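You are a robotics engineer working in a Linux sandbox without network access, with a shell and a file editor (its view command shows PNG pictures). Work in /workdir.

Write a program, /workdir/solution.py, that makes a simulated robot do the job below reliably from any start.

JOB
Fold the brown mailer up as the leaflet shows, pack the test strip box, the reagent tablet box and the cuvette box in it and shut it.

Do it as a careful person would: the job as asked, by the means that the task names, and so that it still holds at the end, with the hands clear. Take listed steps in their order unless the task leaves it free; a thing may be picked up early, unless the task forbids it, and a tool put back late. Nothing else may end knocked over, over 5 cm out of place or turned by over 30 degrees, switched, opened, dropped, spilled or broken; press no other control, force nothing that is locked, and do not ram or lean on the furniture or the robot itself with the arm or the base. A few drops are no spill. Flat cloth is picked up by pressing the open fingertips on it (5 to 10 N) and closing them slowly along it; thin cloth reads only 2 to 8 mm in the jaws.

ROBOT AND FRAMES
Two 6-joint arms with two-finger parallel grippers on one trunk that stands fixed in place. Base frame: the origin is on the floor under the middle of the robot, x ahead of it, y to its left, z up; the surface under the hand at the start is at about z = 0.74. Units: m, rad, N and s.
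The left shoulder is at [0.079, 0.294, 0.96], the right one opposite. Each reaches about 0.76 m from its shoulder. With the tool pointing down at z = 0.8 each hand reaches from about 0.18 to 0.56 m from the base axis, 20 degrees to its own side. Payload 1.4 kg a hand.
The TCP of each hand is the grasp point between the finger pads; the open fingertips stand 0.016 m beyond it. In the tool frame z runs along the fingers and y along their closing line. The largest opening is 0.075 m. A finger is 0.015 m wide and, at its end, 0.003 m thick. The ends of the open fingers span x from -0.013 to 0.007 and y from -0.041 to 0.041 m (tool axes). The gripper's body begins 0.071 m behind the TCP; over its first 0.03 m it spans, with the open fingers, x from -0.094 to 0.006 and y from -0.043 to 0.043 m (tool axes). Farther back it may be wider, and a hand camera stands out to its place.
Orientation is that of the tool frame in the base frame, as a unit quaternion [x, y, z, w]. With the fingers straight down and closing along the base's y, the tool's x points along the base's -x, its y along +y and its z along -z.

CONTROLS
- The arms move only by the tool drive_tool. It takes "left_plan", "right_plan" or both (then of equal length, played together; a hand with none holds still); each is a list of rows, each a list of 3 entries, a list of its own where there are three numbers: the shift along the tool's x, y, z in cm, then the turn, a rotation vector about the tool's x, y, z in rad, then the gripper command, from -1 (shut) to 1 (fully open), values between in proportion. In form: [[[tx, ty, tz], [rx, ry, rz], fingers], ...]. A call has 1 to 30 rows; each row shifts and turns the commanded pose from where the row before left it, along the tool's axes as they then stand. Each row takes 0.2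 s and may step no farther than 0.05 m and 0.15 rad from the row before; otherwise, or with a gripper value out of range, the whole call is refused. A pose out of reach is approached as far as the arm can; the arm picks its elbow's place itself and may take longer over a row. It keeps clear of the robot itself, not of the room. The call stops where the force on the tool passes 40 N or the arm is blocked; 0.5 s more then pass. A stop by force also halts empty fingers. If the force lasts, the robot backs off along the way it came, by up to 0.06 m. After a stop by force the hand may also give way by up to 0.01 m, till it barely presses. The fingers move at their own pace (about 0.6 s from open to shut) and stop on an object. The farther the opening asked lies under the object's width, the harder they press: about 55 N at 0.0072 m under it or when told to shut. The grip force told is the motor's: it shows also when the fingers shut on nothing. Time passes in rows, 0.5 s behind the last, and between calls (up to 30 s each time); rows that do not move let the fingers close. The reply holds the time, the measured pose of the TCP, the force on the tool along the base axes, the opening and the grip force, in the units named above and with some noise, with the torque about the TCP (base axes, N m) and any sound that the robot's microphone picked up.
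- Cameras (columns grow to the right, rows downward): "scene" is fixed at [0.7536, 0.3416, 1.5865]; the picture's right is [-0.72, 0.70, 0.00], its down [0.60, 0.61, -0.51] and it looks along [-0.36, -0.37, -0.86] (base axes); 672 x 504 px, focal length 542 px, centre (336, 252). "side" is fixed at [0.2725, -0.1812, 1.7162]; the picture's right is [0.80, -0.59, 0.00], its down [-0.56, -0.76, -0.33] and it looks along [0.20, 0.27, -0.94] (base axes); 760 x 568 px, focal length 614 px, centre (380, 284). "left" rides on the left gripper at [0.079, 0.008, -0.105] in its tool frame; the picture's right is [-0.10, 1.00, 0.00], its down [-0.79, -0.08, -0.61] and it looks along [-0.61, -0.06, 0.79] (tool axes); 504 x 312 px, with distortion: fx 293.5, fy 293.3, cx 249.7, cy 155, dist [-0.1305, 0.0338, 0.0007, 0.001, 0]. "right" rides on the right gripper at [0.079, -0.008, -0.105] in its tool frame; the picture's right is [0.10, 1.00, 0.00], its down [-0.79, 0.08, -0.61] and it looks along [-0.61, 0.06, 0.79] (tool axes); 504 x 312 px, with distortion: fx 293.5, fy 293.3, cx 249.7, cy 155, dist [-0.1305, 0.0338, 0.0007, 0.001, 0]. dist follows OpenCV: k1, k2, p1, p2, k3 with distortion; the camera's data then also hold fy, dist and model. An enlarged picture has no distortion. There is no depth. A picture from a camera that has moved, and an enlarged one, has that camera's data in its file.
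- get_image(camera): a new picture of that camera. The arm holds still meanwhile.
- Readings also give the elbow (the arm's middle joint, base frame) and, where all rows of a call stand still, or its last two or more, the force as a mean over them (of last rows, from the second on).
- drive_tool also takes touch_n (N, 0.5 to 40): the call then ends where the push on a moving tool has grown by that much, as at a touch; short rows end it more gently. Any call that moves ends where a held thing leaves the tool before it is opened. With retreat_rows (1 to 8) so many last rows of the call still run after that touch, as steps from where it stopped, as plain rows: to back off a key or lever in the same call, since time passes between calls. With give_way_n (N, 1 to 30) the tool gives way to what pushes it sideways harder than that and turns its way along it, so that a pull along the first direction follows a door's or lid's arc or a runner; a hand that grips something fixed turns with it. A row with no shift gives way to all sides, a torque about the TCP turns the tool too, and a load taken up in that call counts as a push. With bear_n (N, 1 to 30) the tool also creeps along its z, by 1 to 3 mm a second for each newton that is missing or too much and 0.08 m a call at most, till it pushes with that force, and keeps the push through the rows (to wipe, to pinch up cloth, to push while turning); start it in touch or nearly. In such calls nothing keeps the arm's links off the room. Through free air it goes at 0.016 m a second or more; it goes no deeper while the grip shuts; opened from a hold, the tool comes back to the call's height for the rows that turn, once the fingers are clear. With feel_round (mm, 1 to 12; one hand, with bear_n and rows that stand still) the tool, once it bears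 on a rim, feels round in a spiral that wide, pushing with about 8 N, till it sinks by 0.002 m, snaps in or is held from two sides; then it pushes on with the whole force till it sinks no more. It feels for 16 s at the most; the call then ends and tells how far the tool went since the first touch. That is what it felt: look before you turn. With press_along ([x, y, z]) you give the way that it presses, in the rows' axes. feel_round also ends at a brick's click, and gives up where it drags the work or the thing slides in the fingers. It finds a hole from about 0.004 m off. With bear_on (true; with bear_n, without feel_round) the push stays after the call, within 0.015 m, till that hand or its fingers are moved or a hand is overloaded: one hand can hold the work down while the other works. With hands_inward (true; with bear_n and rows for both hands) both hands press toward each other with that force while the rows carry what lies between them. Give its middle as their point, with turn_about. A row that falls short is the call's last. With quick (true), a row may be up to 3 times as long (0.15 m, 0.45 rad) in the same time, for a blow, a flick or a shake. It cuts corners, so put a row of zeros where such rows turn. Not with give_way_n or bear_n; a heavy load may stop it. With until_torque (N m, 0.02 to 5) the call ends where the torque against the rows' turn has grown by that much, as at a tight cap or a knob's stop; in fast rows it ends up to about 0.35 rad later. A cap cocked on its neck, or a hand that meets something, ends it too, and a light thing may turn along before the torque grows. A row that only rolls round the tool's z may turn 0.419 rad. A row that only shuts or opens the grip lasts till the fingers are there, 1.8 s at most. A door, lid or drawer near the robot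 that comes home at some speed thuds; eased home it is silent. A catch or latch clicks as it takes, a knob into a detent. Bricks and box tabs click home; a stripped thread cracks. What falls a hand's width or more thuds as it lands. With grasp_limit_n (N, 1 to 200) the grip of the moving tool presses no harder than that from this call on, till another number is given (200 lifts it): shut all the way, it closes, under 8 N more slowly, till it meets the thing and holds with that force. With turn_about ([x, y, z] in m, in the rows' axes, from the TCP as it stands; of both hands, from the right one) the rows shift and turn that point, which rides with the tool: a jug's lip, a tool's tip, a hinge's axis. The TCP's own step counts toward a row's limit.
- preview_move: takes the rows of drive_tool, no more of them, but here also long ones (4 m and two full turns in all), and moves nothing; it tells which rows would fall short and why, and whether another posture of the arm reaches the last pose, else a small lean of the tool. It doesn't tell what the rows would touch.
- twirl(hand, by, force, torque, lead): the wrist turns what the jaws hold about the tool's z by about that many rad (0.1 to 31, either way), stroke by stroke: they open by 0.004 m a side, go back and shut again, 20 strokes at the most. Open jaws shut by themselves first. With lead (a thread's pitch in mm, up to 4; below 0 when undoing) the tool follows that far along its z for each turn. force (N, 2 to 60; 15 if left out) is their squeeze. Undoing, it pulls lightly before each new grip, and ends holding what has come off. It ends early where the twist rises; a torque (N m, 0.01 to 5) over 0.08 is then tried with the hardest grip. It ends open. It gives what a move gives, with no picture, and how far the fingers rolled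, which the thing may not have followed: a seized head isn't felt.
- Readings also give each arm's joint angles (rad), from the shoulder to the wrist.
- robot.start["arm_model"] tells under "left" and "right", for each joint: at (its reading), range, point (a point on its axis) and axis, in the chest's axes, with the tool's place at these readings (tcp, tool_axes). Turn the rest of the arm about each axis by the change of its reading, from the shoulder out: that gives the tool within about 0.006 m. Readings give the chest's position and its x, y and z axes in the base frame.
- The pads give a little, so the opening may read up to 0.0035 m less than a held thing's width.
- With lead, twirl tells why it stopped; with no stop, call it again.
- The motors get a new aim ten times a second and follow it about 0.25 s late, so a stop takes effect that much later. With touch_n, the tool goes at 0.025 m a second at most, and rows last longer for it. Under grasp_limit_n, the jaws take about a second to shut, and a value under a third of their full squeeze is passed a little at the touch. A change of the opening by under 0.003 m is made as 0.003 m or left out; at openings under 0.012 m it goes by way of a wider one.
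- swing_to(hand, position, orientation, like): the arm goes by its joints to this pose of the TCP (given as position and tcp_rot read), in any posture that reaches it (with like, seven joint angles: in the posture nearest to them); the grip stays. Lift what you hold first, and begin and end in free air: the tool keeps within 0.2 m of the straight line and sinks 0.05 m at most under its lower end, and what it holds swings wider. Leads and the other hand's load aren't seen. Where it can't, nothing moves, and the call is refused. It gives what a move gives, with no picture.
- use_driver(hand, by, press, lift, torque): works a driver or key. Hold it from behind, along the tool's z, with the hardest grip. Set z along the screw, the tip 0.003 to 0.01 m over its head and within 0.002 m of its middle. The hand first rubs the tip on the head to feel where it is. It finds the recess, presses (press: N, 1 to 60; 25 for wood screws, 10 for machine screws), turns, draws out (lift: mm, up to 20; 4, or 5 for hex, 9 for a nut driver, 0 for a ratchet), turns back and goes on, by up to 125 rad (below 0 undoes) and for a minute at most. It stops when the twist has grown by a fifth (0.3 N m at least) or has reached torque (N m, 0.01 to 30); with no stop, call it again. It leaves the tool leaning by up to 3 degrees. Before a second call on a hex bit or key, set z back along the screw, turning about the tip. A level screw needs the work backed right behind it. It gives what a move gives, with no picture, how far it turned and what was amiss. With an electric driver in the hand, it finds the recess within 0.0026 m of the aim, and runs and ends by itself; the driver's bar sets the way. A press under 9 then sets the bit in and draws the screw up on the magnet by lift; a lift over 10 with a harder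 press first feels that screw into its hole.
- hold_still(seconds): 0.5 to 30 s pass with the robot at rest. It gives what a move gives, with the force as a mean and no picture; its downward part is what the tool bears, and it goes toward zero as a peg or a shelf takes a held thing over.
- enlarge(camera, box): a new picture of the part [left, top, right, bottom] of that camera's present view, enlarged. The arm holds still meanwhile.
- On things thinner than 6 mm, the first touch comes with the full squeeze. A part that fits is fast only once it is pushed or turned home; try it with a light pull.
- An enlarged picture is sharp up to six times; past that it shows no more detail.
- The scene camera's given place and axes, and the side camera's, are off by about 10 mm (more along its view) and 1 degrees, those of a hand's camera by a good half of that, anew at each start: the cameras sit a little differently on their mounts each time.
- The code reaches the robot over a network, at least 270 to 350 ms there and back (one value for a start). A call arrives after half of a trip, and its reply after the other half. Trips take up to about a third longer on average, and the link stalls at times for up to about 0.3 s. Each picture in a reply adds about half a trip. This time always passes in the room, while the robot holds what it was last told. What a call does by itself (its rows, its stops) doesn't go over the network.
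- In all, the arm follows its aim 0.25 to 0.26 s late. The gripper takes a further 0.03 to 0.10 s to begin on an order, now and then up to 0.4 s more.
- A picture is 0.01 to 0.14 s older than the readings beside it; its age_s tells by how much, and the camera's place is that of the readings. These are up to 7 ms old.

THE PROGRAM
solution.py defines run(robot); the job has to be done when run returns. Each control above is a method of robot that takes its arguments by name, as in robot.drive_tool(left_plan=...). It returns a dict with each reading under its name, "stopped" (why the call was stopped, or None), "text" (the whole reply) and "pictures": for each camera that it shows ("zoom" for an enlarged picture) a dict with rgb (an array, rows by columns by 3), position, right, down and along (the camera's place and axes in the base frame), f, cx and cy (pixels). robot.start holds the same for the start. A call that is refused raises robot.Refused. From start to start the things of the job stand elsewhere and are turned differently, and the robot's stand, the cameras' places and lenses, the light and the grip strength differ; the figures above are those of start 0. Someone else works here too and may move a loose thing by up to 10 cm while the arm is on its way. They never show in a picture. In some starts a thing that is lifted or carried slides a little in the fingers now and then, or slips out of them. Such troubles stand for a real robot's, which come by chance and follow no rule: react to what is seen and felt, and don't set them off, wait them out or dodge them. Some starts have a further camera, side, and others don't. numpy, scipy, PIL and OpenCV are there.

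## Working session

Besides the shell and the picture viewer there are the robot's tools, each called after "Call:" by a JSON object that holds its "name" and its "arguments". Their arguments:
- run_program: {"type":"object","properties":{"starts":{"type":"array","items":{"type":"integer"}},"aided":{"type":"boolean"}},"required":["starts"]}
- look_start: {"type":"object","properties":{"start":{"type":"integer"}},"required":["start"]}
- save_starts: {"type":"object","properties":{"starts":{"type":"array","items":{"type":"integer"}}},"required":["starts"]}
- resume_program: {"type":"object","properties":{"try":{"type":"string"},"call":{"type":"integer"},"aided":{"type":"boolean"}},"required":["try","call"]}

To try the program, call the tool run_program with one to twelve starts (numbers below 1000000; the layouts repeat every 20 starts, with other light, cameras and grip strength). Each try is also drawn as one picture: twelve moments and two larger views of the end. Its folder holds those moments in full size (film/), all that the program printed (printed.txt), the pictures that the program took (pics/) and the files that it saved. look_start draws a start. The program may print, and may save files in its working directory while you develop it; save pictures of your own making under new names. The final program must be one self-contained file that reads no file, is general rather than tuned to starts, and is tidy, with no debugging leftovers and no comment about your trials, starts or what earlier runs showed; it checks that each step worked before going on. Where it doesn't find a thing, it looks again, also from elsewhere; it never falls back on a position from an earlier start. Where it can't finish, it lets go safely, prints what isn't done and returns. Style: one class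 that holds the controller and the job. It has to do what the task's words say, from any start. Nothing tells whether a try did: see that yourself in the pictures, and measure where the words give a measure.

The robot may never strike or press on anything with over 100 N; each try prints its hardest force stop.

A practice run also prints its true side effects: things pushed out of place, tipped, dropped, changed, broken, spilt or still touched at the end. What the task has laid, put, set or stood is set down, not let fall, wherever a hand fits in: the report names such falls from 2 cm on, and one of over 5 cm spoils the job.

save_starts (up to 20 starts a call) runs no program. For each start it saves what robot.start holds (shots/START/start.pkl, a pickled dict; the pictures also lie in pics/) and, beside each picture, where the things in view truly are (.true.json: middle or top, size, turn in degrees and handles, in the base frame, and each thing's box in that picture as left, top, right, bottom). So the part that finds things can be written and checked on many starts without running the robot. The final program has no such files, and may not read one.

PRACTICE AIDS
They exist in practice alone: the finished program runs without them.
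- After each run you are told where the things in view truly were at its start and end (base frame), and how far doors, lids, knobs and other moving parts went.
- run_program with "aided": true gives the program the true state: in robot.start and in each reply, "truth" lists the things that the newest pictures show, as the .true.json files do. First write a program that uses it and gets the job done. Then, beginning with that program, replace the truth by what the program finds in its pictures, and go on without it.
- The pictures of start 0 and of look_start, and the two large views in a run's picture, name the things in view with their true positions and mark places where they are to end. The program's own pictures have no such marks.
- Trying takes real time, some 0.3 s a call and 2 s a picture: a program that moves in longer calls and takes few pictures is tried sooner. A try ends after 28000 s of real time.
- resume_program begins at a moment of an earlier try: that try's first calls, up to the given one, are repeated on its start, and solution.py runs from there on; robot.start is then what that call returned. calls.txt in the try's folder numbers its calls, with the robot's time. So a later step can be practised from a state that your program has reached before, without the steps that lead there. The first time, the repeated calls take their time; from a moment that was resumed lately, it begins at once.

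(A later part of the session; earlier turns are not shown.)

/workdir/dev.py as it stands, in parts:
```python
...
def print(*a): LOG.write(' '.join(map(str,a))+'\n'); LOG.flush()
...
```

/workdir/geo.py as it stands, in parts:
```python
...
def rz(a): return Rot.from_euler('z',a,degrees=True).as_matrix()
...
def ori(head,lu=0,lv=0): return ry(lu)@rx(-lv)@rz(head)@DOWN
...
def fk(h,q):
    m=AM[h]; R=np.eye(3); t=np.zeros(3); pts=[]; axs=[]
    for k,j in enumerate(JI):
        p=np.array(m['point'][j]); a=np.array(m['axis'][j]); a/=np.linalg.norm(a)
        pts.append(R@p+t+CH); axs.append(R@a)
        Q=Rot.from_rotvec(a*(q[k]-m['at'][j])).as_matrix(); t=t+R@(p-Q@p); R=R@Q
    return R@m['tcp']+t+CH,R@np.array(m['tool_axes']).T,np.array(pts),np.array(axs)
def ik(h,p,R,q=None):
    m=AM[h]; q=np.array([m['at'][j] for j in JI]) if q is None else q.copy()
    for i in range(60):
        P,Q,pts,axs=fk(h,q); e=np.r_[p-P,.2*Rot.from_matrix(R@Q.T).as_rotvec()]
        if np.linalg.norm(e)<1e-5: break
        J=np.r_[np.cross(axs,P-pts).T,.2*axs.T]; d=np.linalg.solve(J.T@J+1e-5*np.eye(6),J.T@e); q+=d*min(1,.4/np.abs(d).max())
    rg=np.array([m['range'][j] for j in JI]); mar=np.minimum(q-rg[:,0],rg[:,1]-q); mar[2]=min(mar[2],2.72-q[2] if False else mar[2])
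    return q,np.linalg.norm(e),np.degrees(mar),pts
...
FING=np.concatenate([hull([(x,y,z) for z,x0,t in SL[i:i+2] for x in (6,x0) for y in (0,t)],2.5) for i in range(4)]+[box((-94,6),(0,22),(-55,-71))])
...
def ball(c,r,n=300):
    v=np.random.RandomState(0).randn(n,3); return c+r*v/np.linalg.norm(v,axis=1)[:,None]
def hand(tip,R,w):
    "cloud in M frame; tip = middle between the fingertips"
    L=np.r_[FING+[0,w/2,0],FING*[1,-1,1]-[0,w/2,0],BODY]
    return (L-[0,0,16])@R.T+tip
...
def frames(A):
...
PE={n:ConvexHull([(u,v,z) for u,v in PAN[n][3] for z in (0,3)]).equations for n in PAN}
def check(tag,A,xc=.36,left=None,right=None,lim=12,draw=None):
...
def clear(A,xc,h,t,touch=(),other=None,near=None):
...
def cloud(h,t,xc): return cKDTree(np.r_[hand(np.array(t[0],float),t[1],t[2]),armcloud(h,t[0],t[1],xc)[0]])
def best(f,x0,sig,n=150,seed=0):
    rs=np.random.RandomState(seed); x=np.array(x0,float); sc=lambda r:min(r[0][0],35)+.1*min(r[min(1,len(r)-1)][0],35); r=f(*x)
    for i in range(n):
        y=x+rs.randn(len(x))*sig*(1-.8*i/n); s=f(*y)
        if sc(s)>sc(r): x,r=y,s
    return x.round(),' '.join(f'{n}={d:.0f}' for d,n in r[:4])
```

```bash
cd /workdir; cat geo.py; cat p2_vision.py
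```

```text
"offline geometry: IK, hand clouds, panels. M frame mm."
import numpy as np, pickle, cv2
from scipy.spatial.transform import Rotation as Rot
from scipy.spatial import cKDTree, ConvexHull
from PIL import Image
np.set_printoptions(precision=1,suppress=True,linewidth=200)
DOWN=np.diag([-1.,1,-1])
def rz(a): return Rot.from_euler('z',a,degrees=True).as_matrix()
def ry(a): return Rot.from_euler('y',a,degrees=True).as_matrix()
def rx(a): return Rot.from_euler('x',a,degrees=True).as_matrix()
def ori(head,lu=0,lv=0): return ry(lu)@rx(-lv)@rz(head)@DOWN
def cs(a): return np.cos(np.radians(a)),np.sin(np.radians(a))
AM=pickle.load(open('/workdir/shots/0/start.pkl','rb'))['arm_model']; CH=np.array([0,0,.96])
JI=[0,1,3,4,5,6]
def fk(h,q):
    m=AM[h]; R=np.eye(3); t=np.zeros(3); pts=[]; axs=[]
    for k,j in enumerate(JI):
        p=np.array(m['point'][j]); a=np.array(m['axis'][j]); a/=np.linalg.norm(a)
        pts.append(R@p+t+CH); axs.append(R@a)
        Q=Rot.from_rotvec(a*(q[k]-m['at'][j])).as_matrix(); t=t+R@(p-Q@p); R=R@Q
    return R@m['tcp']+t+CH,R@np.array(m['tool_axes']).T,np.array(pts),np.array(axs)
def ik(h,p,R,q=None):
    m=AM[h]; q=np.array([m['at'][j] for j in JI]) if q is None else q.copy()
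    for i in range(60):
        P,Q,pts,axs=fk(h,q); e=np.r_[p-P,.2*Rot.from_matrix(R@Q.T).as_rotvec()]
        if np.linalg.norm(e)<1e-5: break
        J=np.r_[np.cross(axs,P-pts).T,.2*axs.T]; d=np.linalg.solve(J.T@J+1e-5*np.eye(6),J.T@e); q+=d*min(1,.4/np.abs(d).max())
    rg=np.array([m['range'][j] for j in JI]); mar=np.minimum(q-rg[:,0],rg[:,1]-q); mar[2]=min(mar[2],2.72-q[2] if False else mar[2])
    return q,np.linalg.norm(e),np.degrees(mar),pts
def hull(P,d=3.):
    P=np.array(P,float); out=[]
    for s in ConvexHull(P).simplices:
        a,b,c=P[s]; n=int(max(np.linalg.norm(b-a),np.linalg.norm(c-a),np.linalg.norm(c-b))/d)+1
        i,j=np.meshgrid(range(n+1),range(n+1)); m=i+j<=n
        out.append(a+np.outer(i[m]/n,b-a)+np.outer(j[m]/n,c-a))
    o=np.concatenate(out); _,k=np.unique(np.round(o/(d*.7)),axis=0,return_index=True); return np.r_[o[k],P]
def box(x,y,z,d=5.): return hull([(a,b,c) for a in x for b in y for c in z],d)
SL=[(16,-6,3),(-9,-31,5.5),(-27,-53,12),(-42,-94,19),(-55,-94,22)]
FING=np.concatenate([hull([(x,y,z) for z,x0,t in SL[i:i+2] for x in (6,x0) for y in (0,t)],2.5) for i in range(4)]+[box((-94,6),(0,22),(-55,-71))])
def cyl(c,r,z): return hull([(c+r*np.cos(a),r*np.sin(a),k) for a in np.arange(0,6.28,.5) for k in z],6.)
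BODY=np.concatenate([box((-94,6),(-43,43),(-71,-88)),box((-94,-70),(-14,14),(-88,-108)),cyl(-44,29,(-88,-150)),box((-15,80),(-8,8),(-112,-126)),box((68,100),(-20,20),(-100,-133))])
def ball(c,r,n=300):
    v=np.random.RandomState(0).randn(n,3); return c+r*v/np.linalg.norm(v,axis=1)[:,None]
def hand(tip,R,w):
    "cloud in M frame; tip = middle between the fingertips"
    L=np.r_[FING+[0,w/2,0],FING*[1,-1,1]-[0,w/2,0],BODY]
    return (L-[0,0,16])@R.T+tip
def armcloud(h,tip,R,xc,yc=0,th=0):
    M=rz(th); o=np.array([xc,yc,.74]); q,e,mar,pts=ik(h,o+M@(np.array(tip)-16*R[:,2])/1000,M@R)
    P=(pts-o)@M*1000; c=[ball(P[4],36),ball(P[3],40),ball(2*P[5]/2+(P[5]-P[4])*0,30),ball(P[4]+(P[4]-P[5])*[0,0,0],36)]
    j=np.array(tip)+R@[-44,0,-183]; c+=[ball(j,38),ball((j+P[3])/2,38)]
    c+=[ball(P[3]+(P[2]-P[3])*t,36) for t in (.15,.3,.45,.6,.8,1)]
    return np.concatenate(c),q,e,mar
# panels: name:(parent, pivot, axis, outline)
def mir(P): return [(u,-v) for u,v in P]
def sym(P): return P+mir(P)[::-1]
PAN={'base':(None,None,None,sym([(-54,98),(54,98)])),
'F':('base',(-54,0),(0,1),sym([(-54,95),(-114.5,95)])),'B':('base',(54,0),(0,-1),sym([(54,95),(115,95)])),
'lid':('B',(115,0),(0,-1),sym([(115,87),(220,87)])),'flap':('lid',(220,0),(0,-1),sym([(220,82),(252,82),(263,79),(271,71),(274,60)]))}
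for s,k in (('l',1),('r',-1)):
    f=(lambda P:P) if k>0 else mir
    PAN[s+'fe']=('F',(0,95*k),(k,0),f([(-57,95),(-57,140),(-61,144),(-98,144),(-113,120),(-113,95)]))
    PAN[s+'be']=('B',(0,95*k),(k,0),f([(57,95),(57,140),(61,144),(98,144),(113,120),(113,95)]))
    PAN[s+'o']=('base',(0,98.3*k),(k,0),f([(-55,98.3),(-55,159.4),(55,159.4),(55,98.3)]))
    PAN[s+'t']=(s+'o',(0,159.4*k),(k,0),f([(-51.5,159.4),(-51.5,166),(51.5,166),(51.5,159.4)]))
    PAN[s+'i']=(s+'t',(0,166*k),(k,0),f([(-51.5,166),(-48,224.5),(48,224.5),(51.5,166)]))
    PAN[s+'w']=('lid',(0,87*k),(k,0),f([(117,87),(120,102),(128,114),(142,127),(162,138.5),(195,138.5),(212,87)]))
def frames(A):
    F={}
    def g(n):
        if n not in F:
            par,pv,ax,_=PAN[n]
            if par is None: F[n]=(np.eye(3),np.zeros(3))
            else:
                R,t=g(par); Q=Rot.from_rotvec(np.radians(A.get(n,0))*np.array([*ax,0.])).as_matrix(); p=np.array([*pv,1.5])
                F[n]=(R@Q,t+R@(p-Q@p))
        return F[n]
    for n in PAN: g(n)
    return F
PC={n:hull([(u,v,z) for u,v in PAN[n][3] for z in (0,3)],3.) for n in PAN}
PE={n:ConvexHull([(u,v,z) for u,v in PAN[n][3] for z in (0,3)]).equations for n in PAN}
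def check(tag,A,xc=.36,left=None,right=None,lim=12,draw=None):
    F=frames(A); o=f'{tag:10s}'; cl={}
    for h,t in (('left',left),('right',right)):
        if t is None: continue
        H=hand(np.array(t[0],float),t[1],t[2]); a,q,e,mar=armcloud(h,t[0],t[1],xc); C=np.r_[H,a]; cl[h]=C
        o+=f' | {h[0]}'+(' UNREACH %.0f'%(e*1000) if e>1e-3 else '')+''.join(f' J{i+1}m={m:.0f}' for i,m in enumerate(mar) if m<12)+(f' elbow{np.degrees(q[2]):.0f}' if q[2]<.6 else '')
        near=np.linalg.norm(C-t[0],axis=1)>t[2]/2+25
        if C[near,2].min()<lim: o+=f' table={C[near,2].min():.0f}'
        b=C[(C[:,2]>60)&(C[:,2]<170)]
        if len(b) and b[:,0].min()+xc*1000<165: o+=f' benchx={b[:,0].min()+xc*1000:.0f}'
        for n in PAN:
            R,tt=F[n]; L=(C-tt)@R; d=(L@PE[n][:,:3].T+PE[n][:,3]).max(1); k=d.argmin()
            if d[k]<lim:
                dd=cKDTree(PC[n]).query(L[d<lim])[0].min() if d[k]>1 else d[k]
                if dd<lim: o+=f' {n}={dd:.0f}'+('' if k<2*len(FING) else 'B' if k<len(H) else 'A')
    if len(cl)==2: o+=f' | hh={cKDTree(cl["left"]).query(cl["right"],distance_upper_bound=60)[0].min():.0f}'
    print(o)
    if draw is not None:
        pts=[(PC[n]@F[n][0].T+F[n][1],np.array([200,160,100])*(.7+.3*(i%3)/2)) for i,n in enumerate(PAN)]+[(c,np.array([90,90,230]) if h=='left' else np.array([90,200,90])) for h,c in cl.items()]
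        P=np.concatenate([p for p,_ in pts]); K=np.concatenate([np.tile(c,(len(p),1)) for p,c in pts]); ims=[]
        for V,cy in ((np.array([[0,-1,0],[0,0,-1],[1,0,0]]),280),(np.array([[1,0,0],[0,0,-1],[0,1,0]]),280),(np.array([[0,-1,0],[-1,0,0],[0,0,-1]]),170)):
            Q=P@V.T; i=np.argsort(-Q[:,2]); im=np.full((300,440,3),255,np.uint8); sh=np.clip(1-Q[i,2]/500,.5,1.2)[:,None]
            for dx in (0,1,2):
                for dy in (0,1,2):
                    x=(Q[i,0]+220+dx).astype(int); y=(Q[i,1]+cy+dy).astype(int); m=(x>=0)&(x<440)&(y>=0)&(y<300); im[y[m],x[m]]=np.clip(K[i][m]*sh[m],0,255)
            ims.append(im)
        draw.append(Image.fromarray(np.concatenate(ims,1)))
def fin(p,R,w,d):
    "mid tip pose such that the finger lying toward direction d has its pad tip at p"
    y=R[:,1]*np.sign(R[:,1]@np.array(d,float)); return (np.array(p,float)-y*w/2,R,w)
PT={n:cKDTree(PC[n]) for n in PAN}
def clear(A,xc,h,t,touch=(),other=None,near=None):
    "least clearance (mm) and its name; panels in touch ignore the finger ends"
    F=frames(A); H=hand(np.array(t[0],float),t[1],t[2]); a,q,e,mar=armcloud(h,t[0],t[1],xc); C=np.r_[H[::2],a]
    if e>1e-3: return [(-50,'reach')]
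    out=[(mar.min()*1.5,'J%d'%(mar.argmin()+1)),((q[2]-.35)*80,'elbow')]
    far=np.linalg.norm(C-t[0],axis=1)>(near or t[2]/2+30)
    out.append((C[far,2].min(),'table'))
    b=C[(C[:,2]>60)&(C[:,2]<170)]
    if len(b): out.append((b[:,0].min()+xc*1000-155,'bench'))
    for n in PAN:
        R,tt=F[n]; L=((C[far] if n in touch else C)-tt)@R; d=(L@PE[n][:,:3].T+PE[n][:,3]).max(1)
        if d.min()<40: out.append((min(40,PT[n].query(L[d<40])[0].min()) if d.min()>1 else -1-(d<1).sum()**.5,n))
    if other is not None: out.append((min(60,other.query(C,distance_upper_bound=60)[0].min()),'hh'))
    return sorted(out)
def cloud(h,t,xc): return cKDTree(np.r_[hand(np.array(t[0],float),t[1],t[2]),armcloud(h,t[0],t[1],xc)[0]])
def best(f,x0,sig,n=150,seed=0):
    rs=np.random.RandomState(seed); x=np.array(x0,float); sc=lambda r:min(r[0][0],35)+.1*min(r[min(1,len(r)-1)][0],35); r=f(*x)
    for i in range(n):
        y=x+rs.randn(len(x))*sig*(1-.8*i/n); s=f(*y)
        if sc(s)>sc(r): x,r=y,s
    return x.round(),' '.join(f'{n}={d:.0f}' for d,n in r[:4])


def rim_samples(spacing=4.0):
    """For each panel, points along the top and bottom of its outline and the outline's direction."""
    samples = {}
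    for name, panel in PANELS.items():
        corners = np.array(panel[3], float)
        points, ways = [], []
        for a, b in zip(corners, np.roll(corners, -1, 0)):
            length = np.linalg.norm(b - a)
            count = max(1, round(length / spacing))
            for k in range(count):
                for z in (0, CARD):
                    points.append([*(a + (b - a) * (k + 0.5) / count), z])
                    ways.append([*((b - a) / length), 0])
        solid = np.array([[*corner, z] for corner in corners for z in (0, CARD)])
        samples[name] = np.array(points), np.array(ways), solid
    return samples


RIMS = rim_samples()


def to_pixels(view, points):
    """Pixels of points that are given in the camera's own axes."""
    xy = points[:, :2] / np.maximum(points[:, 2:], 1e-3)
    if view.get('dist') is not None:
        k1, k2, p1, p2 = view['dist'][:4]
        r2 = np.minimum((xy ** 2).sum(1, keepdims=True), 1.6)
        x, y = xy[:, :1], xy[:, 1:]
        xy = xy * (1 + k1 * r2 + k2 * r2 * r2) + np.c_[2 * p1 * x * y + p2 * (r2 + 2 * x * x),
                                                       p1 * (r2 + 2 * y * y) + 2 * p2 * x * y]
    return xy * [view['f'], view.get('fy', view['f'])] + [view['cx'], view['cy']]


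def project(view, points):
    return to_pixels(view, (np.atleast_2d(points) - view['eye']) @ view['rot'].T)


def nudged(view, change):
    """The view with its camera turned about a point in front of it, and shifted."""
    rot = turn(change[:3]) @ view['rot']
    pivot = view['eye'] + view['depth'] * view['rot'][2]
    return {**view, 'rot': rot, 'eye': pivot - rot.T @ (view['depth'] * Z + change[3:])}


def sample(image, pixels):
    pixels = pixels.astype(np.float32)
    return cv2.remap(image, pixels[..., 0], pixels[..., 1], cv2.INTER_LINEAR, borderMode=cv2.BORDER_CONSTANT)


def own_fingers(rgb):
    """Where a hand camera's picture shows the dark gripper it rides on."""
    light = cv2.GaussianBlur(rgb.max(2).astype(np.float32), (0, 0), 1)
    dark = (light < 0.22 * np.percentile(light, 85)).astype(np.uint8)
    dark[:100] = 0
    dark[-3:] = 1
    labels = cv2.connectedComponents(dark)[1]
    return cv2.dilate((labels == labels[-1, 0]).astype(np.uint8), np.ones((7, 7))) > 0


def brownness(rgb):
    """1 on brown card, -1 on the blue table and about 0 on grey things, in light and in shadow."""
    smooth = cv2.GaussianBlur(rgb.astype(np.float32), (0, 0), 0.7)
    red, blue, light = smooth[..., 0], smooth[..., 2], smooth.mean(2)
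    hue = (red - blue) / (red + blue + 12)
    lit = light > 0.8 * np.percentile(light, 60)
    card, table = hue[lit & (hue > 0.08)], hue[lit & (hue < -0.08)]
    high = np.median(card) if len(card) > 200 else 0.22
    low = np.median(table) if len(table) > 200 else -0.22
    return np.clip((hue - (high + low) / 2) / (0.3 * (high - low)), -1, 1).astype(np.float32)


def placed_frames(place, folds):
    rot, origin = frame_of(place)
    return {name: (rot @ r, rot @ t + origin) for name, (r, t) in panel_frames(folds).items()}


def silhouette(view, frames):
    """The mailer's outline in a view: panel numbers, points in their panels, pixels, outward normals."""
    height, width = view['rgb'].shape[:2]
    mask = np.zeros((height * 4, width * 4), np.uint8)
    parts = []
    for number, (name, (points, ways, solid)) in enumerate(RIMS.items()):
        rot = view['rot'] @ frames[name][0]
        shift = view['rot'] @ (frames[name][1] - view['eye'])
        seen = points @ rot.T + shift
        hull = np.r_[seen, solid @ rot.T + shift]
        hull = hull[hull[:, 2] > 15]
        if len(hull) > 2:
            corners = np.clip((to_pixels(view, hull) + 0.5) * 4, -2e4, 2e4).astype(np.int32)
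            cv2.fillConvexPoly(mask, cv2.convexHull(corners), 1)
        parts.append((np.full(len(points), number), points, seen, seen + 0.5 * ways @ rot.T))
    numbers, points, seen, ahead = map(np.concatenate, zip(*parts))
    pixels = to_pixels(view, seen)
    along = to_pixels(view, ahead) - pixels
    normals = along[:, ::-1] * [1, -1] / (np.linalg.norm(along, axis=1, keepdims=True) + 1e-9)

    def covered(distance):
        return sample(mask, ((pixels + normals * distance + 0.5) * 4 - 0.5)[None])[0] > 0

    normals[covered(2) & ~covered(-2)] *= -1
    keep = (seen[:, 2] > 20) & (pixels > 5).all(1) & (pixels < [width - 6, height - 6]).all(1)
    keep &= ~covered(0.7) & ~covered(3) & ~covered(5) & covered(-2) & covered(-5)
    return numbers[keep], points[keep], pixels[keep], normals[keep]


def card_edges(brown, pixels, normals, reach):
    """How far along each normal the card gives way to the table, and where it clearly does."""
    steps = np.arange(-reach - 4, reach + 4.1, 0.5)
    profile = sample(brown, pixels[:, None] + normals[:, None] * steps[None, :, None])
    sums = np.cumsum(np.pad(profile, ((0, 0), (1, 0))), 1)
    at, rows = np.arange(8, len(steps) - 8), np.arange(len(pixels))
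    inside, outside = (sums[:, at] - sums[:, at - 8]) / 8, (sums[:, at + 1] - sums[:, at + 9]) / 8
    score = np.where((inside > 0.35) & (outside > 0.35), inside + outside - 0.3 * (steps[at] / reach) ** 2, -9)
    best = score.argmax(1)
    near = profile[rows[:, None], at[best][:, None] + np.arange(-3, 4)]
    return steps[at[best]] + 0.25 * near.sum(1), score[rows, best] > 0.8


def fit_mailer(views, place, folds, place_doubt, fold_doubts=None, camera_doubt=(0.2, 0.7), reach=30):
    """Moves the mailer, its creases and the cameras, each within its doubt, till the outline fits."""
    names = list(fold_doubts or {})
    doubt = np.r_[place_doubt, [fold_doubts[name] for name in names],
                  np.tile(np.repeat([np.radians(camera_doubt[0]), camera_doubt[1]], 3), len(views))]
    first = 3 + len(names)

    def state(z):
        x = z * doubt
        bent = {**folds, **{name: folds.get(name, 0) + x[3 + k] for k, name in enumerate(names)}}
        return place + x[:3], bent, [nudged(view, x[first + 6 * k:][:6]) for k, view in enumerate(views)]

    def misses(z):
        where, bent, cameras = state(z)
        rots, shifts = map(np.array, zip(*placed_frames(where, bent).values()))
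        return np.concatenate([
            ((project(camera, np.einsum('nij,nj->ni', rots[numbers], points) + shifts[numbers]) - found)
             * normals).sum(1) for camera, (numbers, points, found, normals) in zip(cameras, matches)])

    z = np.zeros(len(doubt))
    for span in [s for s in (48, 36, 24, 16, 10, 6) if s <= reach * 1.2] + [4, 3, 3]:
        where, bent, cameras = state(z)
        frames, matches, expected = placed_frames(where, bent), [], []
        for camera in cameras:
            numbers, points, pixels, normals = silhouette(camera, frames)
            if len(pixels):
                offset, clear = card_edges(camera['brown'], pixels, normals, span)
                expected.append(numbers[~sample(camera['hidden'], pixels[None])[0].astype(bool)])
            else:
                offset, clear = np.zeros(0), np.zeros(0, bool)
            matches.append((numbers[clear], points[clear], (pixels + normals * offset[:, None])[clear],
                            normals[clear]))
        if sum(len(match[0]) for match in matches) < 12:
            return None
        miss = misses(z)
        slope = np.stack([(misses(z + 1e-3 * e) - miss) / 1e-3 for e in np.eye(len(z))], 1)
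        for k in range(5):
            scale = max(span / (3 + 1.5 * k), 0.7)
            weight = 0.25 / (scale ** 2 + miss ** 2)
            information = slope.T @ (slope * weight[:, None]) + np.eye(len(z))
            step = -np.linalg.solve(information, slope.T @ (weight * miss) + z)
            z, miss = z + step, miss + slope @ step
    where, bent, cameras = state(z)
    good = np.concatenate([match[0] for match in matches])[np.abs(miss) < 1.5]
    return {'place': where, 'folds': bent, 'views': cameras,
            'spread': np.linalg.inv(information) * np.outer(doubt, doubt),
            'found': dict(zip(PANELS, np.bincount(good, minlength=len(PANELS)))),
            'expected': dict(zip(PANELS, np.bincount(np.concatenate(expected), minlength=len(PANELS)))),
            'count': len(good)}


def fingertip_pixel(light, guess):
    """The end of the dark finger that points up near this pixel."""
    col, row = np.round(guess).astype(int)
    window = cv2.resize(light[row - 30:row + 30, col - 28:col + 28], None, fx=4, fy=4,
                        interpolation=cv2.INTER_CUBIC)
    dark = window < (np.percentile(window, 5) + np.median(window[:100])) / 2
    _, labels, stats, _ = cv2.connectedComponentsWithStats(dark.astype(np.uint8))
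    finger = labels == 1 + stats[1:, cv2.CC_STAT_AREA].argmax()
    top = min(np.argmax(finger.sum(1) >= 8), len(finger) - 13)
    return np.array([(np.flatnonzero(finger[top + 12]).mean() + 0.5) / 4 + col - 28.5, top / 4 + row - 30.5])
```

```bash
cd /workdir; ls runs; ls start0/pics; cat shots/0/pics/000_scene.true.json | head -c 5000
```

```text
002_start0
003_start0
004_start0
005_start0
006_start0
007_start0
008_start0
009_start0
010_start0
011_start2
012_start16
013_start16
014_start16
015_start16
016_start16
017_start16
018_start11
018_start16
018_start3
019_start16
020_start16
021_start16
022_start16
023_start16
024_start16
025_start16
026_start16
027_start16
028_start16
029_start16
030_start16
031_start16
032_start16
033_start16
034_start16
035_start16
036_start16
037_start16
038_start16
039_start16
000_left.json
000_left.png
000_right.json
000_right.png
000_scene.json
000_scene.png
000_side.json
000_side.png
{"time_s": 0.0, "things": [{"name": "brown mailer", "centre": [0.381, 0.035, 0.741], "size": [0.196, 0.108, 0.003], "yaw": -109.0, "tilt": 0, "foot_top_z": [0.74, 0.743], "box": [312, 208, 416, 316]}, {"name": "test strip box", "centre": [0.588, 0.28, 0.748], "size": [0.042, 0.07, 0.017], "yaw": 170.0, "tilt": 0, "foot_top_z": [0.74, 0.757], "box": [362, 413, 413, 470]}, {"name": "brown mailer inside", "top": [0.385, 0.033, 0.743], "size": [0.152, 0.081], "yaw": -109.0}, {"name": "reagent tablet box", "centre": [0.62, 0.202, 0.749], "size": [0.04, 0.066, 0.018], "yaw": 89.0, "tilt": 0, "foot_top_z": [0.74, 0.758], "box": [311, 394, 359, 445]}, {"name": "cuvette box", "centre": [0.45, -0.307, 0.748], "size": [0.044, 0.056, 0.017], "yaw": -36.0, "tilt": 0, "foot_top_z": [0.74, 0.757], "box": [202, 160, 227, 190]}, {"name": "brown mailer right outer wall", "centre":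 [0.34, -0.088, 0.741], "moves": "turns", "axis": [-0.95, 0.32, 0.0], "pivot": [0.35, -0.059, 0.741], "now": -0.0, "shut_open": [90.0, 0.0], "box": [298, 185, 363, 230]}, {"name": "brown mailer right wall top", "centre": [0.329, -0.12, 0.741], "moves": "turns", "axis": [-0.95, 0.32, 0.0], "pivot": [0.33, -0.116, 0.741], "now": 0.0, "shut_open": [90.0, 0.0], "box": [299, 184, 347, 205]}, {"name": "brown mailer left front ear", "centre": [0.34, 0.174, 0.741], "handles": [[0.349, 0.19, 0.741]], "moves": "turns", "axis": [0.95, -0.32, 0.0], "pivot": [0.33, 0.152, 0.741], "now": -0.0, "shut_open": [90.0, 0.0], "box": [417, 275, 451, 311]}, {"name": "brown mailer right inner wall", "centre": [0.318, -0.151, 0.741], "handles": [[0.311, -0.172, 0.741]], "moves": "turns", "axis": [-0.95, 0.32, 0.0], "pivot": [0.328, -0.123, 0.741], "now": 0.0, "shut_open": [90.0, 0.0], "box": [288, 164, 345, 203]}, {"name": "brown mailer right front ear", "centre": [0.264, -0.051, 0.741], "handles": [[0.262, -0.07, 0.741]], "moves": "turns", "axis": [-0.95, 0.32, 0.0], "pivot": [0.27, -0.028, 0.741], "now": -0.0, "shut_open": [90.0, 0.0], "box": [354, 183, 390, 209]}, {"name": "brown mailer left wall top", "centre": [0.432, 0.189, 0.741], "moves": "turns", "axis": [0.95, -0.32, 0.0], "pivot": [0.431, 0.186, 0.741], "now": 0.0, "shut_open": [90.0, 0.0], "box": [381, 320, 435, 349]}, {"name": "brown mailer left outer wall", "centre": [0.422, 0.157, 0.741], "moves": "turns", "axis": [0.95, -0.32, 0.0], "pivot": [0.412, 0.128, 0.741], "now": -0.0, "shut_open": [90.0, 0.0], "box": [362, 290, 435, 347]}, {"name": "brown mailer right back ear", "centre": [0.422, -0.104, 0.741], "handles": [[0.412, -0.12, 0.741]], "moves": "turns", "axis": [-0.95, 0.32, 0.0], "pivot": [0.431, -0.082, 0.741], "now": 0.0,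 "shut_open": [90.0, 0.0], "box": [280, 213, 311, 243]}, {"name": "brown mailer left inner wall", "centre": [0.443, 0.221, 0.741], "handles": [[0.45, 0.242, 0.741]], "moves": "turns", "axis": [0.95, -0.32, 0.0], "pivot": [0.434, 0.192, 0.741], "now": 0.0, "shut_open": [90.0, 0.0], "box": [383, 323, 452, 379]}, {"name": "brown mailer front wall", "centre": [0.301, 0.061, 0.741], "moves": "turns", "axis": [0.32, 0.95, 0.0], "pivot": [0.33, 0.052, 0.741], "now": 0.0, "shut_open": [90.0, 0.0], "box": [364, 198, 444, 289]}, {"name": "brown mailer back wall", "centre": [0.461, 0.008, 0.741], "moves": "turns", "axis": [-0.32, -0.95, 0.0], "pivot": [0.432, 0.018, 0.741], "now": -0.0, "shut_open": [90.0, 0.0], "box": [283, 231, 361, 330]}]}
```

View /workdir/v/leaf.png

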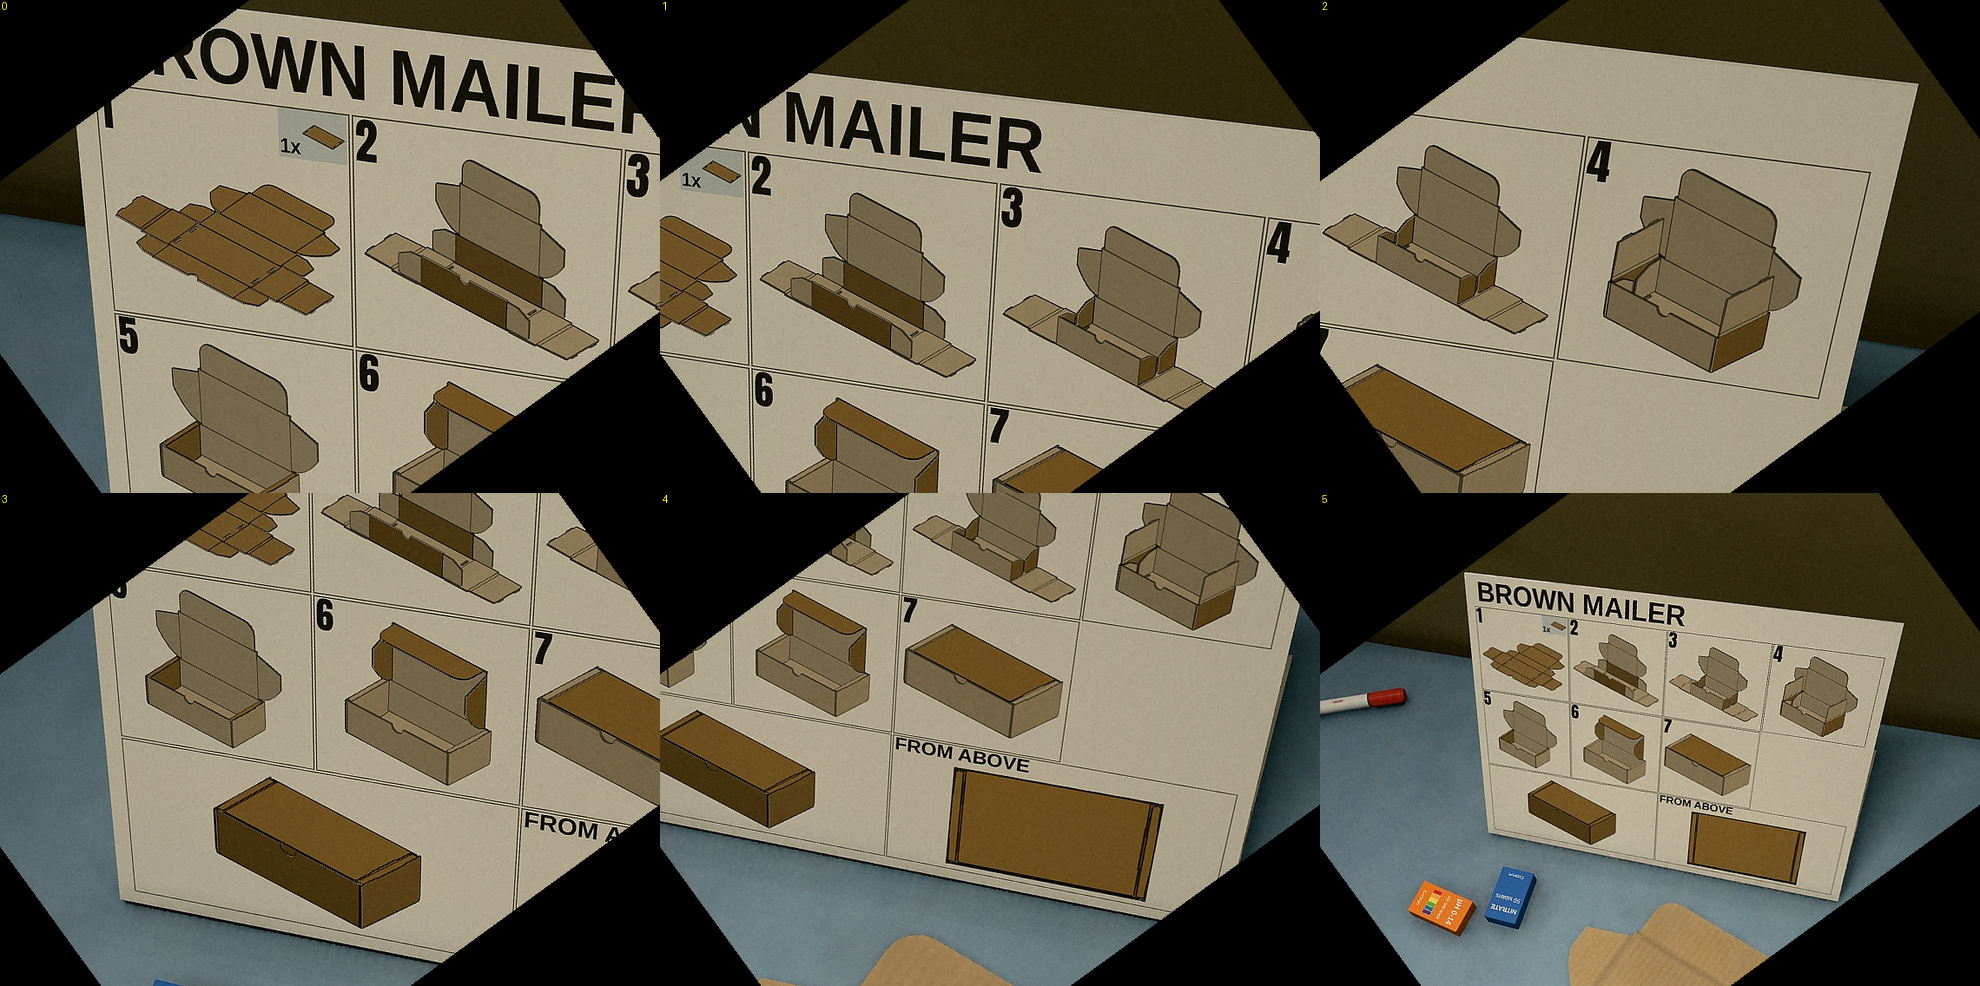

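View /workdir/start0/pics/000_scene.png

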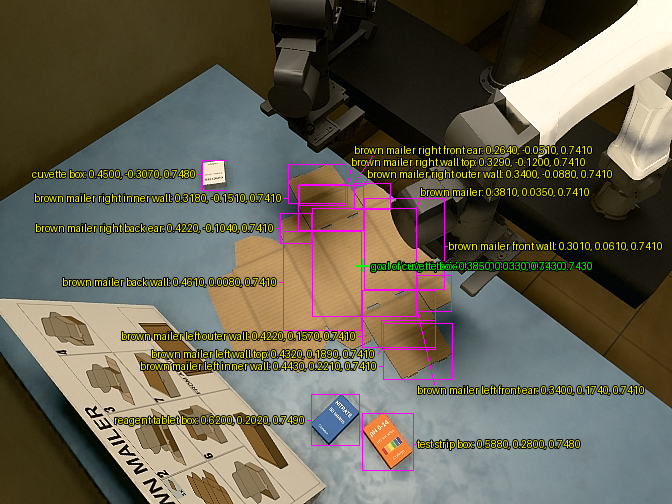

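```bash
cd /workdir
python3 - <<'E'
s=open('geo.py').read()
old=s[s.index("def armcloud"):s.index("# panels:")]
new='''def tube(a,b,r):
    d=(b-a)/np.linalg.norm(b-a); e=np.cross(d,[.3,.5,.8]); e/=np.linalg.norm(e); f=np.cross(d,e); t=np.arange(0,6.28,.26)[:,None]; ring=np.cos(t)*e+np.sin(t)*f
    return np.concatenate([a+(b-a)*k+r*ring for k in np.linspace(0,1,int(np.linalg.norm(b-a)/8)+2)]+[p+q*r*ring for p in (a,b) for q in (.3,.65)])
def armcloud(h,tip,R,xc,yc=0,th=0):
    M=rz(th); o=np.array([xc,yc,.74]); q,e,mar,pts=ik(h,o+M@(np.array(tip)-16*R[:,2])/1000,M@R); ax=fk(h,q)[3]@M
    P=(pts-o)@M*1000; j=np.array(tip)+R@[-44,0,-183]; a5=ax[4]*np.sign(ax[4]@(P[4]-j))
    c=[ball(j,36),tube(j+35*a5,j+97*a5,31),tube(P[3]-30*ax[3],P[3]+30*ax[3],30),ball(P[3],38)]
    c+=[ball(P[3]+(P[2]-P[3])*t,36,150) for t in (.15,.3,.45,.6,.8,1)]
    return np.concatenate(c),q,e,mar
'''
open('geo.py','w').write(s.replace(old,new))
E
cat > t.py <<'E'
from geo import *
A=dict(F=86,B=86,lid=2)
xc=.39
D=[]
for v,lu,lv in ((-55,-4,-30),(-55,-4,-45),(-70,-4,-35)):
    check('vise',A,xc,right=([-56,v,35],ori(-90,lu,lv),3),lim=25)
VISE=([-56,-55,35],ori(-90,-4,-30),3)
def earst(which,a,hd,lu,lv,z=15,r=38):
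    n='l'+which+'e'; s=1 if which=='b' else -1; B={**A,n:a}; R,t=frames(B)[n]
    return B,(R@[s*(52.5+z),95+r,-4]+t,ori(hd,lu,lv),0)
for a,hd,lu,lv in ((0,55,0,32),(45,65,0,30),(90,85,-8,28),(120,87,-20,26),(140,87,-25,26)):
    B,t=earst('b',a,hd,lu,lv); check(f'be{a}',B,xc,left=t,right=VISE,lim=15)
A['lbe']=83
for a,hd,lu,lv in ((0,70,0,28),(45,70,0,28),(90,70,0,28),(120,70,5,28),(140,70,10,28)):
    B,t=earst('f',a,hd,lu,lv); check(f'fe{a}',B,xc,left=t,right=VISE,lim=15)
for a,hd,lu,lv in ((0,-90,0,10),(45,-45,0,10),(90,0,0,10),(120,30,5,10),(140,50,0,10)):
    B,t=earst('f',a,hd,lu,lv,z=45); check(f'fe{a}',B,xc,left=t,right=VISE,lim=15)
E
python3 t.py
```

```text
vise       | r J6m=2 F=-0 rfe=-0
vise       | r J6m=4 table=8 F=-0 rfe=-0 ro=7 rt=7 ri=8
vise       | r J6m=6 F=-0 rfe=-0
be0        | l lbe=-1 lo=10 | r J6m=2 F=-0 rfe=-0 | hh=inf
be45       | l lbe=-1 lo=10 lw=14B | r J6m=2 F=-0 rfe=-0 | hh=inf
be90       | l base=14 lbe=-1 lo=11 lw=10B | r J6m=2 F=-0 rfe=-0 | hh=inf
be120      | l base=11 lbe=-1 lo=14 | r J6m=2 F=-0 rfe=-0 | hh=inf
be140      | l J6m=12 base=10 lfe=14B lbe=-0 | r J6m=2 F=-0 rfe=-0 | hh=inf
fe0        | l lfe=-1 lo=10 | r J6m=2 F=-0 rfe=-0 | hh=inf
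fe45       | l lfe=-1 lo=11 | r J6m=2 F=-0 rfe=-0 | hh=inf
fe90       | l base=14 lfe=-1 lo=12 | r J6m=2 F=-0 rfe=-0 | hh=inf
fe120      | l base=11 lfe=-1 lbe=11 lo=14 | r J6m=2 F=-0 rfe=-0 | hh=inf
fe140      | l base=11 lfe=-1 lbe=8 lw=8A | r J6m=2 F=-0 rfe=-0 | hh=inf
fe0        | l lfe=-1 | r J6m=2 F=-0 rfe=-0 | hh=inf
fe45       | l lid=11B flap=0A lfe=-1 lw=-1B | r J6m=2 F=-0 rfe=-0 | hh=inf
fe90       | l lid=-1B flap=7A lfe=1 lbe=14 lw=-1 | r J6m=2 F=-0 rfe=-0 | hh=inf
fe120      | l lid=2B flap=7A lfe=-1 lw=-1B | r J6m=2 F=-0 rfe=-0 | hh=inf
fe140      | l flap=-1A lfe=-1 lw=-1B | r J6m=2 F=-0 rfe=-0 | hh=29
```

```bash
cd /workdir; cat > t.py <<'E'
from geo import *
import sys
A=dict(F=86,B=86,lid=2)
xc=.39
VISE=([-56,-55,35],ori(90,-4,-25),3)
check('vise',A,xc,right=VISE,lim=25)
oc=cloud('right',VISE,xc)
def touch(B,n,tip,R,w=0):
    "slide the tip along the panel's outward normal until the fingers just touch"
    Q,t=frames(B)[n]; H=hand(np.array(tip,float),R,w)[:2*len(FING)]; L=(H-t)@Q
    E=PE[n][np.abs(PE[n][:,2])<.5]; m=(L@E[:,:3].T+E[:,3]).max(1)<0
    d=L[m,2].max(); k=L[m][L[m,2].argmax()]
    return tip-Q[:,2]*d,d,k
def earst(A,which,a,hd,lu,lv,z=15,r=38):
    n='l'+which+'e'; s=1 if which=='b' else -1; B={**A,n:a}; R,t=frames(B)[n]
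    tip,d,k=touch(B,n,R@[s*(52.5+z),95+r,0]+t,ori(hd,lu,lv))
    return B,n,(tip,ori(hd,lu,lv),0),d,k
def f(A,which):
    def g(hd,lu,lv,z):
        o=[]
        for a in (-15,45,95,140):
            try: B,n,t,d,k=earst(A,which,a,hd,lu,lv,np.clip(z,18,45))
            except ValueError: return [(-99,'x')]
            o+=[(c,f'{m}@{a}') for c,m in clear(B,xc,'left',t,other=oc) if m!=n]
            o.append(((k[1]-95-22)*2,f'r@{a}'))
        return sorted(o)
    return g
for x0 in ((70,-10,30,20),(0,-30,40,20),(30,-20,40,20)):
    print('back',best(f(A,'b'),x0,[12,6,6,4],n=50))
A['lbe']=83
for x0 in ((60,0,28,20),(0,-30,20,40),(-90,-10,30,40)):
    print('front',best(f(A,'f'),x0,[12,6,6,4],n=50))
E
time python3 t.py
```

```text
vise       | r F=-0 rfe=20
back (array([ 88., -34.,  33.,  47.]), 'lw@-15=21 J6@140=22 B@140=22 lfe@140=23')
back (array([ 59., -51.,  46.,  34.]), 'B@140=16 lw@140=17 lfe@140=17 lfe@-15=21')
back (array([ 88., -31.,  35.,  39.]), 'J6@140=22 B@140=22 lfe@140=22 lw@140=23')
front (array([82.,  3., 27., 36.]), 'lbe@95=22 J6@140=23 lbe@140=24 F@140=24')
front (array([83.,  2., 39., 53.]), 'lbe@95=23 F@140=24 J6@140=24 lbe@140=27')
front (array([-98.,  -0.,  39.,  51.]), 'flap@140=23 F@140=23 lbe@95=23 r@95=26')
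real	0m22.523s
user	0m44.632s
sys	0m0.048s
```

```bash
cd /workdir; python3 - <<'E'
s=open('t.py').read()
s=s[:s.index("def f(A")]
s+='''
for which,att,z in (('b',(80,-30,33),36),('f',(75,2,30),36)):
    for a in (-30,-15,0,30,60,90,120,140,150):
        B,n,t,d,k=earst(A,which,a,*att,z=z); print(which,a,t[0],'d %.1f'%d,'contact r %.0f z %.0f'%(k[1]-95,abs(k[0])-52.5),' '.join(f'{m}={c:.0f}' for c,m in clear(B,xc,'left',t,other=oc)[1:4]))
    A['lbe']=83
'''
open('t.py','w').write(s)
E
python3 t.py
```

```text
vise       | r F=-0 rfe=20
b -30 [ 95.3 116.4  33.2] d 21.6 contact r 39 z 52 lw=19 table=29 B=35
b -15 [ 84.2 126.9  34. ] d 17.2 contact r 42 z 49 lw=22 table=30 B=35
b 0 [ 72.7 133.   34.8] d 14.9 contact r 44 z 48 lw=26 table=30 lo=33
b 30 [ 46.1 132.9  36.6] d 8.6 contact r 48 z 45 lo=30 table=32 li=33
b 60 [ 27.5 120.8  37.9] d 6.4 contact r 40 z 36 lo=31 li=32 table=34
b 90 [ 18.5 101.9  38.6] d 5.4 contact r 38 z 40 li=31 lo=32 lfe=32
b 120 [20.6 81.2 38.4] d 4.5 contact r 41 z 40 lfe=21 B=29 lw=31
b 140 [28.5 68.9 37.9] d 3.2 contact r 42 z 40 lw=18 B=21 lfe=21
b 150 [34.1 64.  37.5] d 2.4 contact r 43 z 40 lw=11 B=15 lid=24
f -30 [-89.7 119.6  33.6] d 15.1 contact r 48 z 45 F=36 table=36 li=36
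f -15 [-77.4 128.7  34.4] d 10.1 contact r 49 z 37 F=33 lo=34 table=37
f 0 [-64.1 133.   35.4] d 6.2 contact r 47 z 43 lo=30 F=33 lt=35
f 30 [-42.5 130.8  36.9] d 4.3 contact r 34 z 39 lo=31 F=33 lt=36
f 60 [-27.2 120.3  38. ] d 5.8 contact r 37 z 39 F=32 lo=32 lbe=36
f 90 [-18.5 102.2  38.6] d 5.7 contact r 40 z 39 lbe=22 lw=31 lo=32
f 120 [-19.9  82.4  38.5] d 5.8 contact r 37 z 39 lbe=19 lw=27 F=29
f 140 [-26.3  70.7  38. ] d 6.0 contact r 39 z 39 lbe=21 F=23 lw=26
f 150 [-31.2  65.7  37.7] d 5.8 contact r 40 z 39 F=18 lw=23 lbe=23
```

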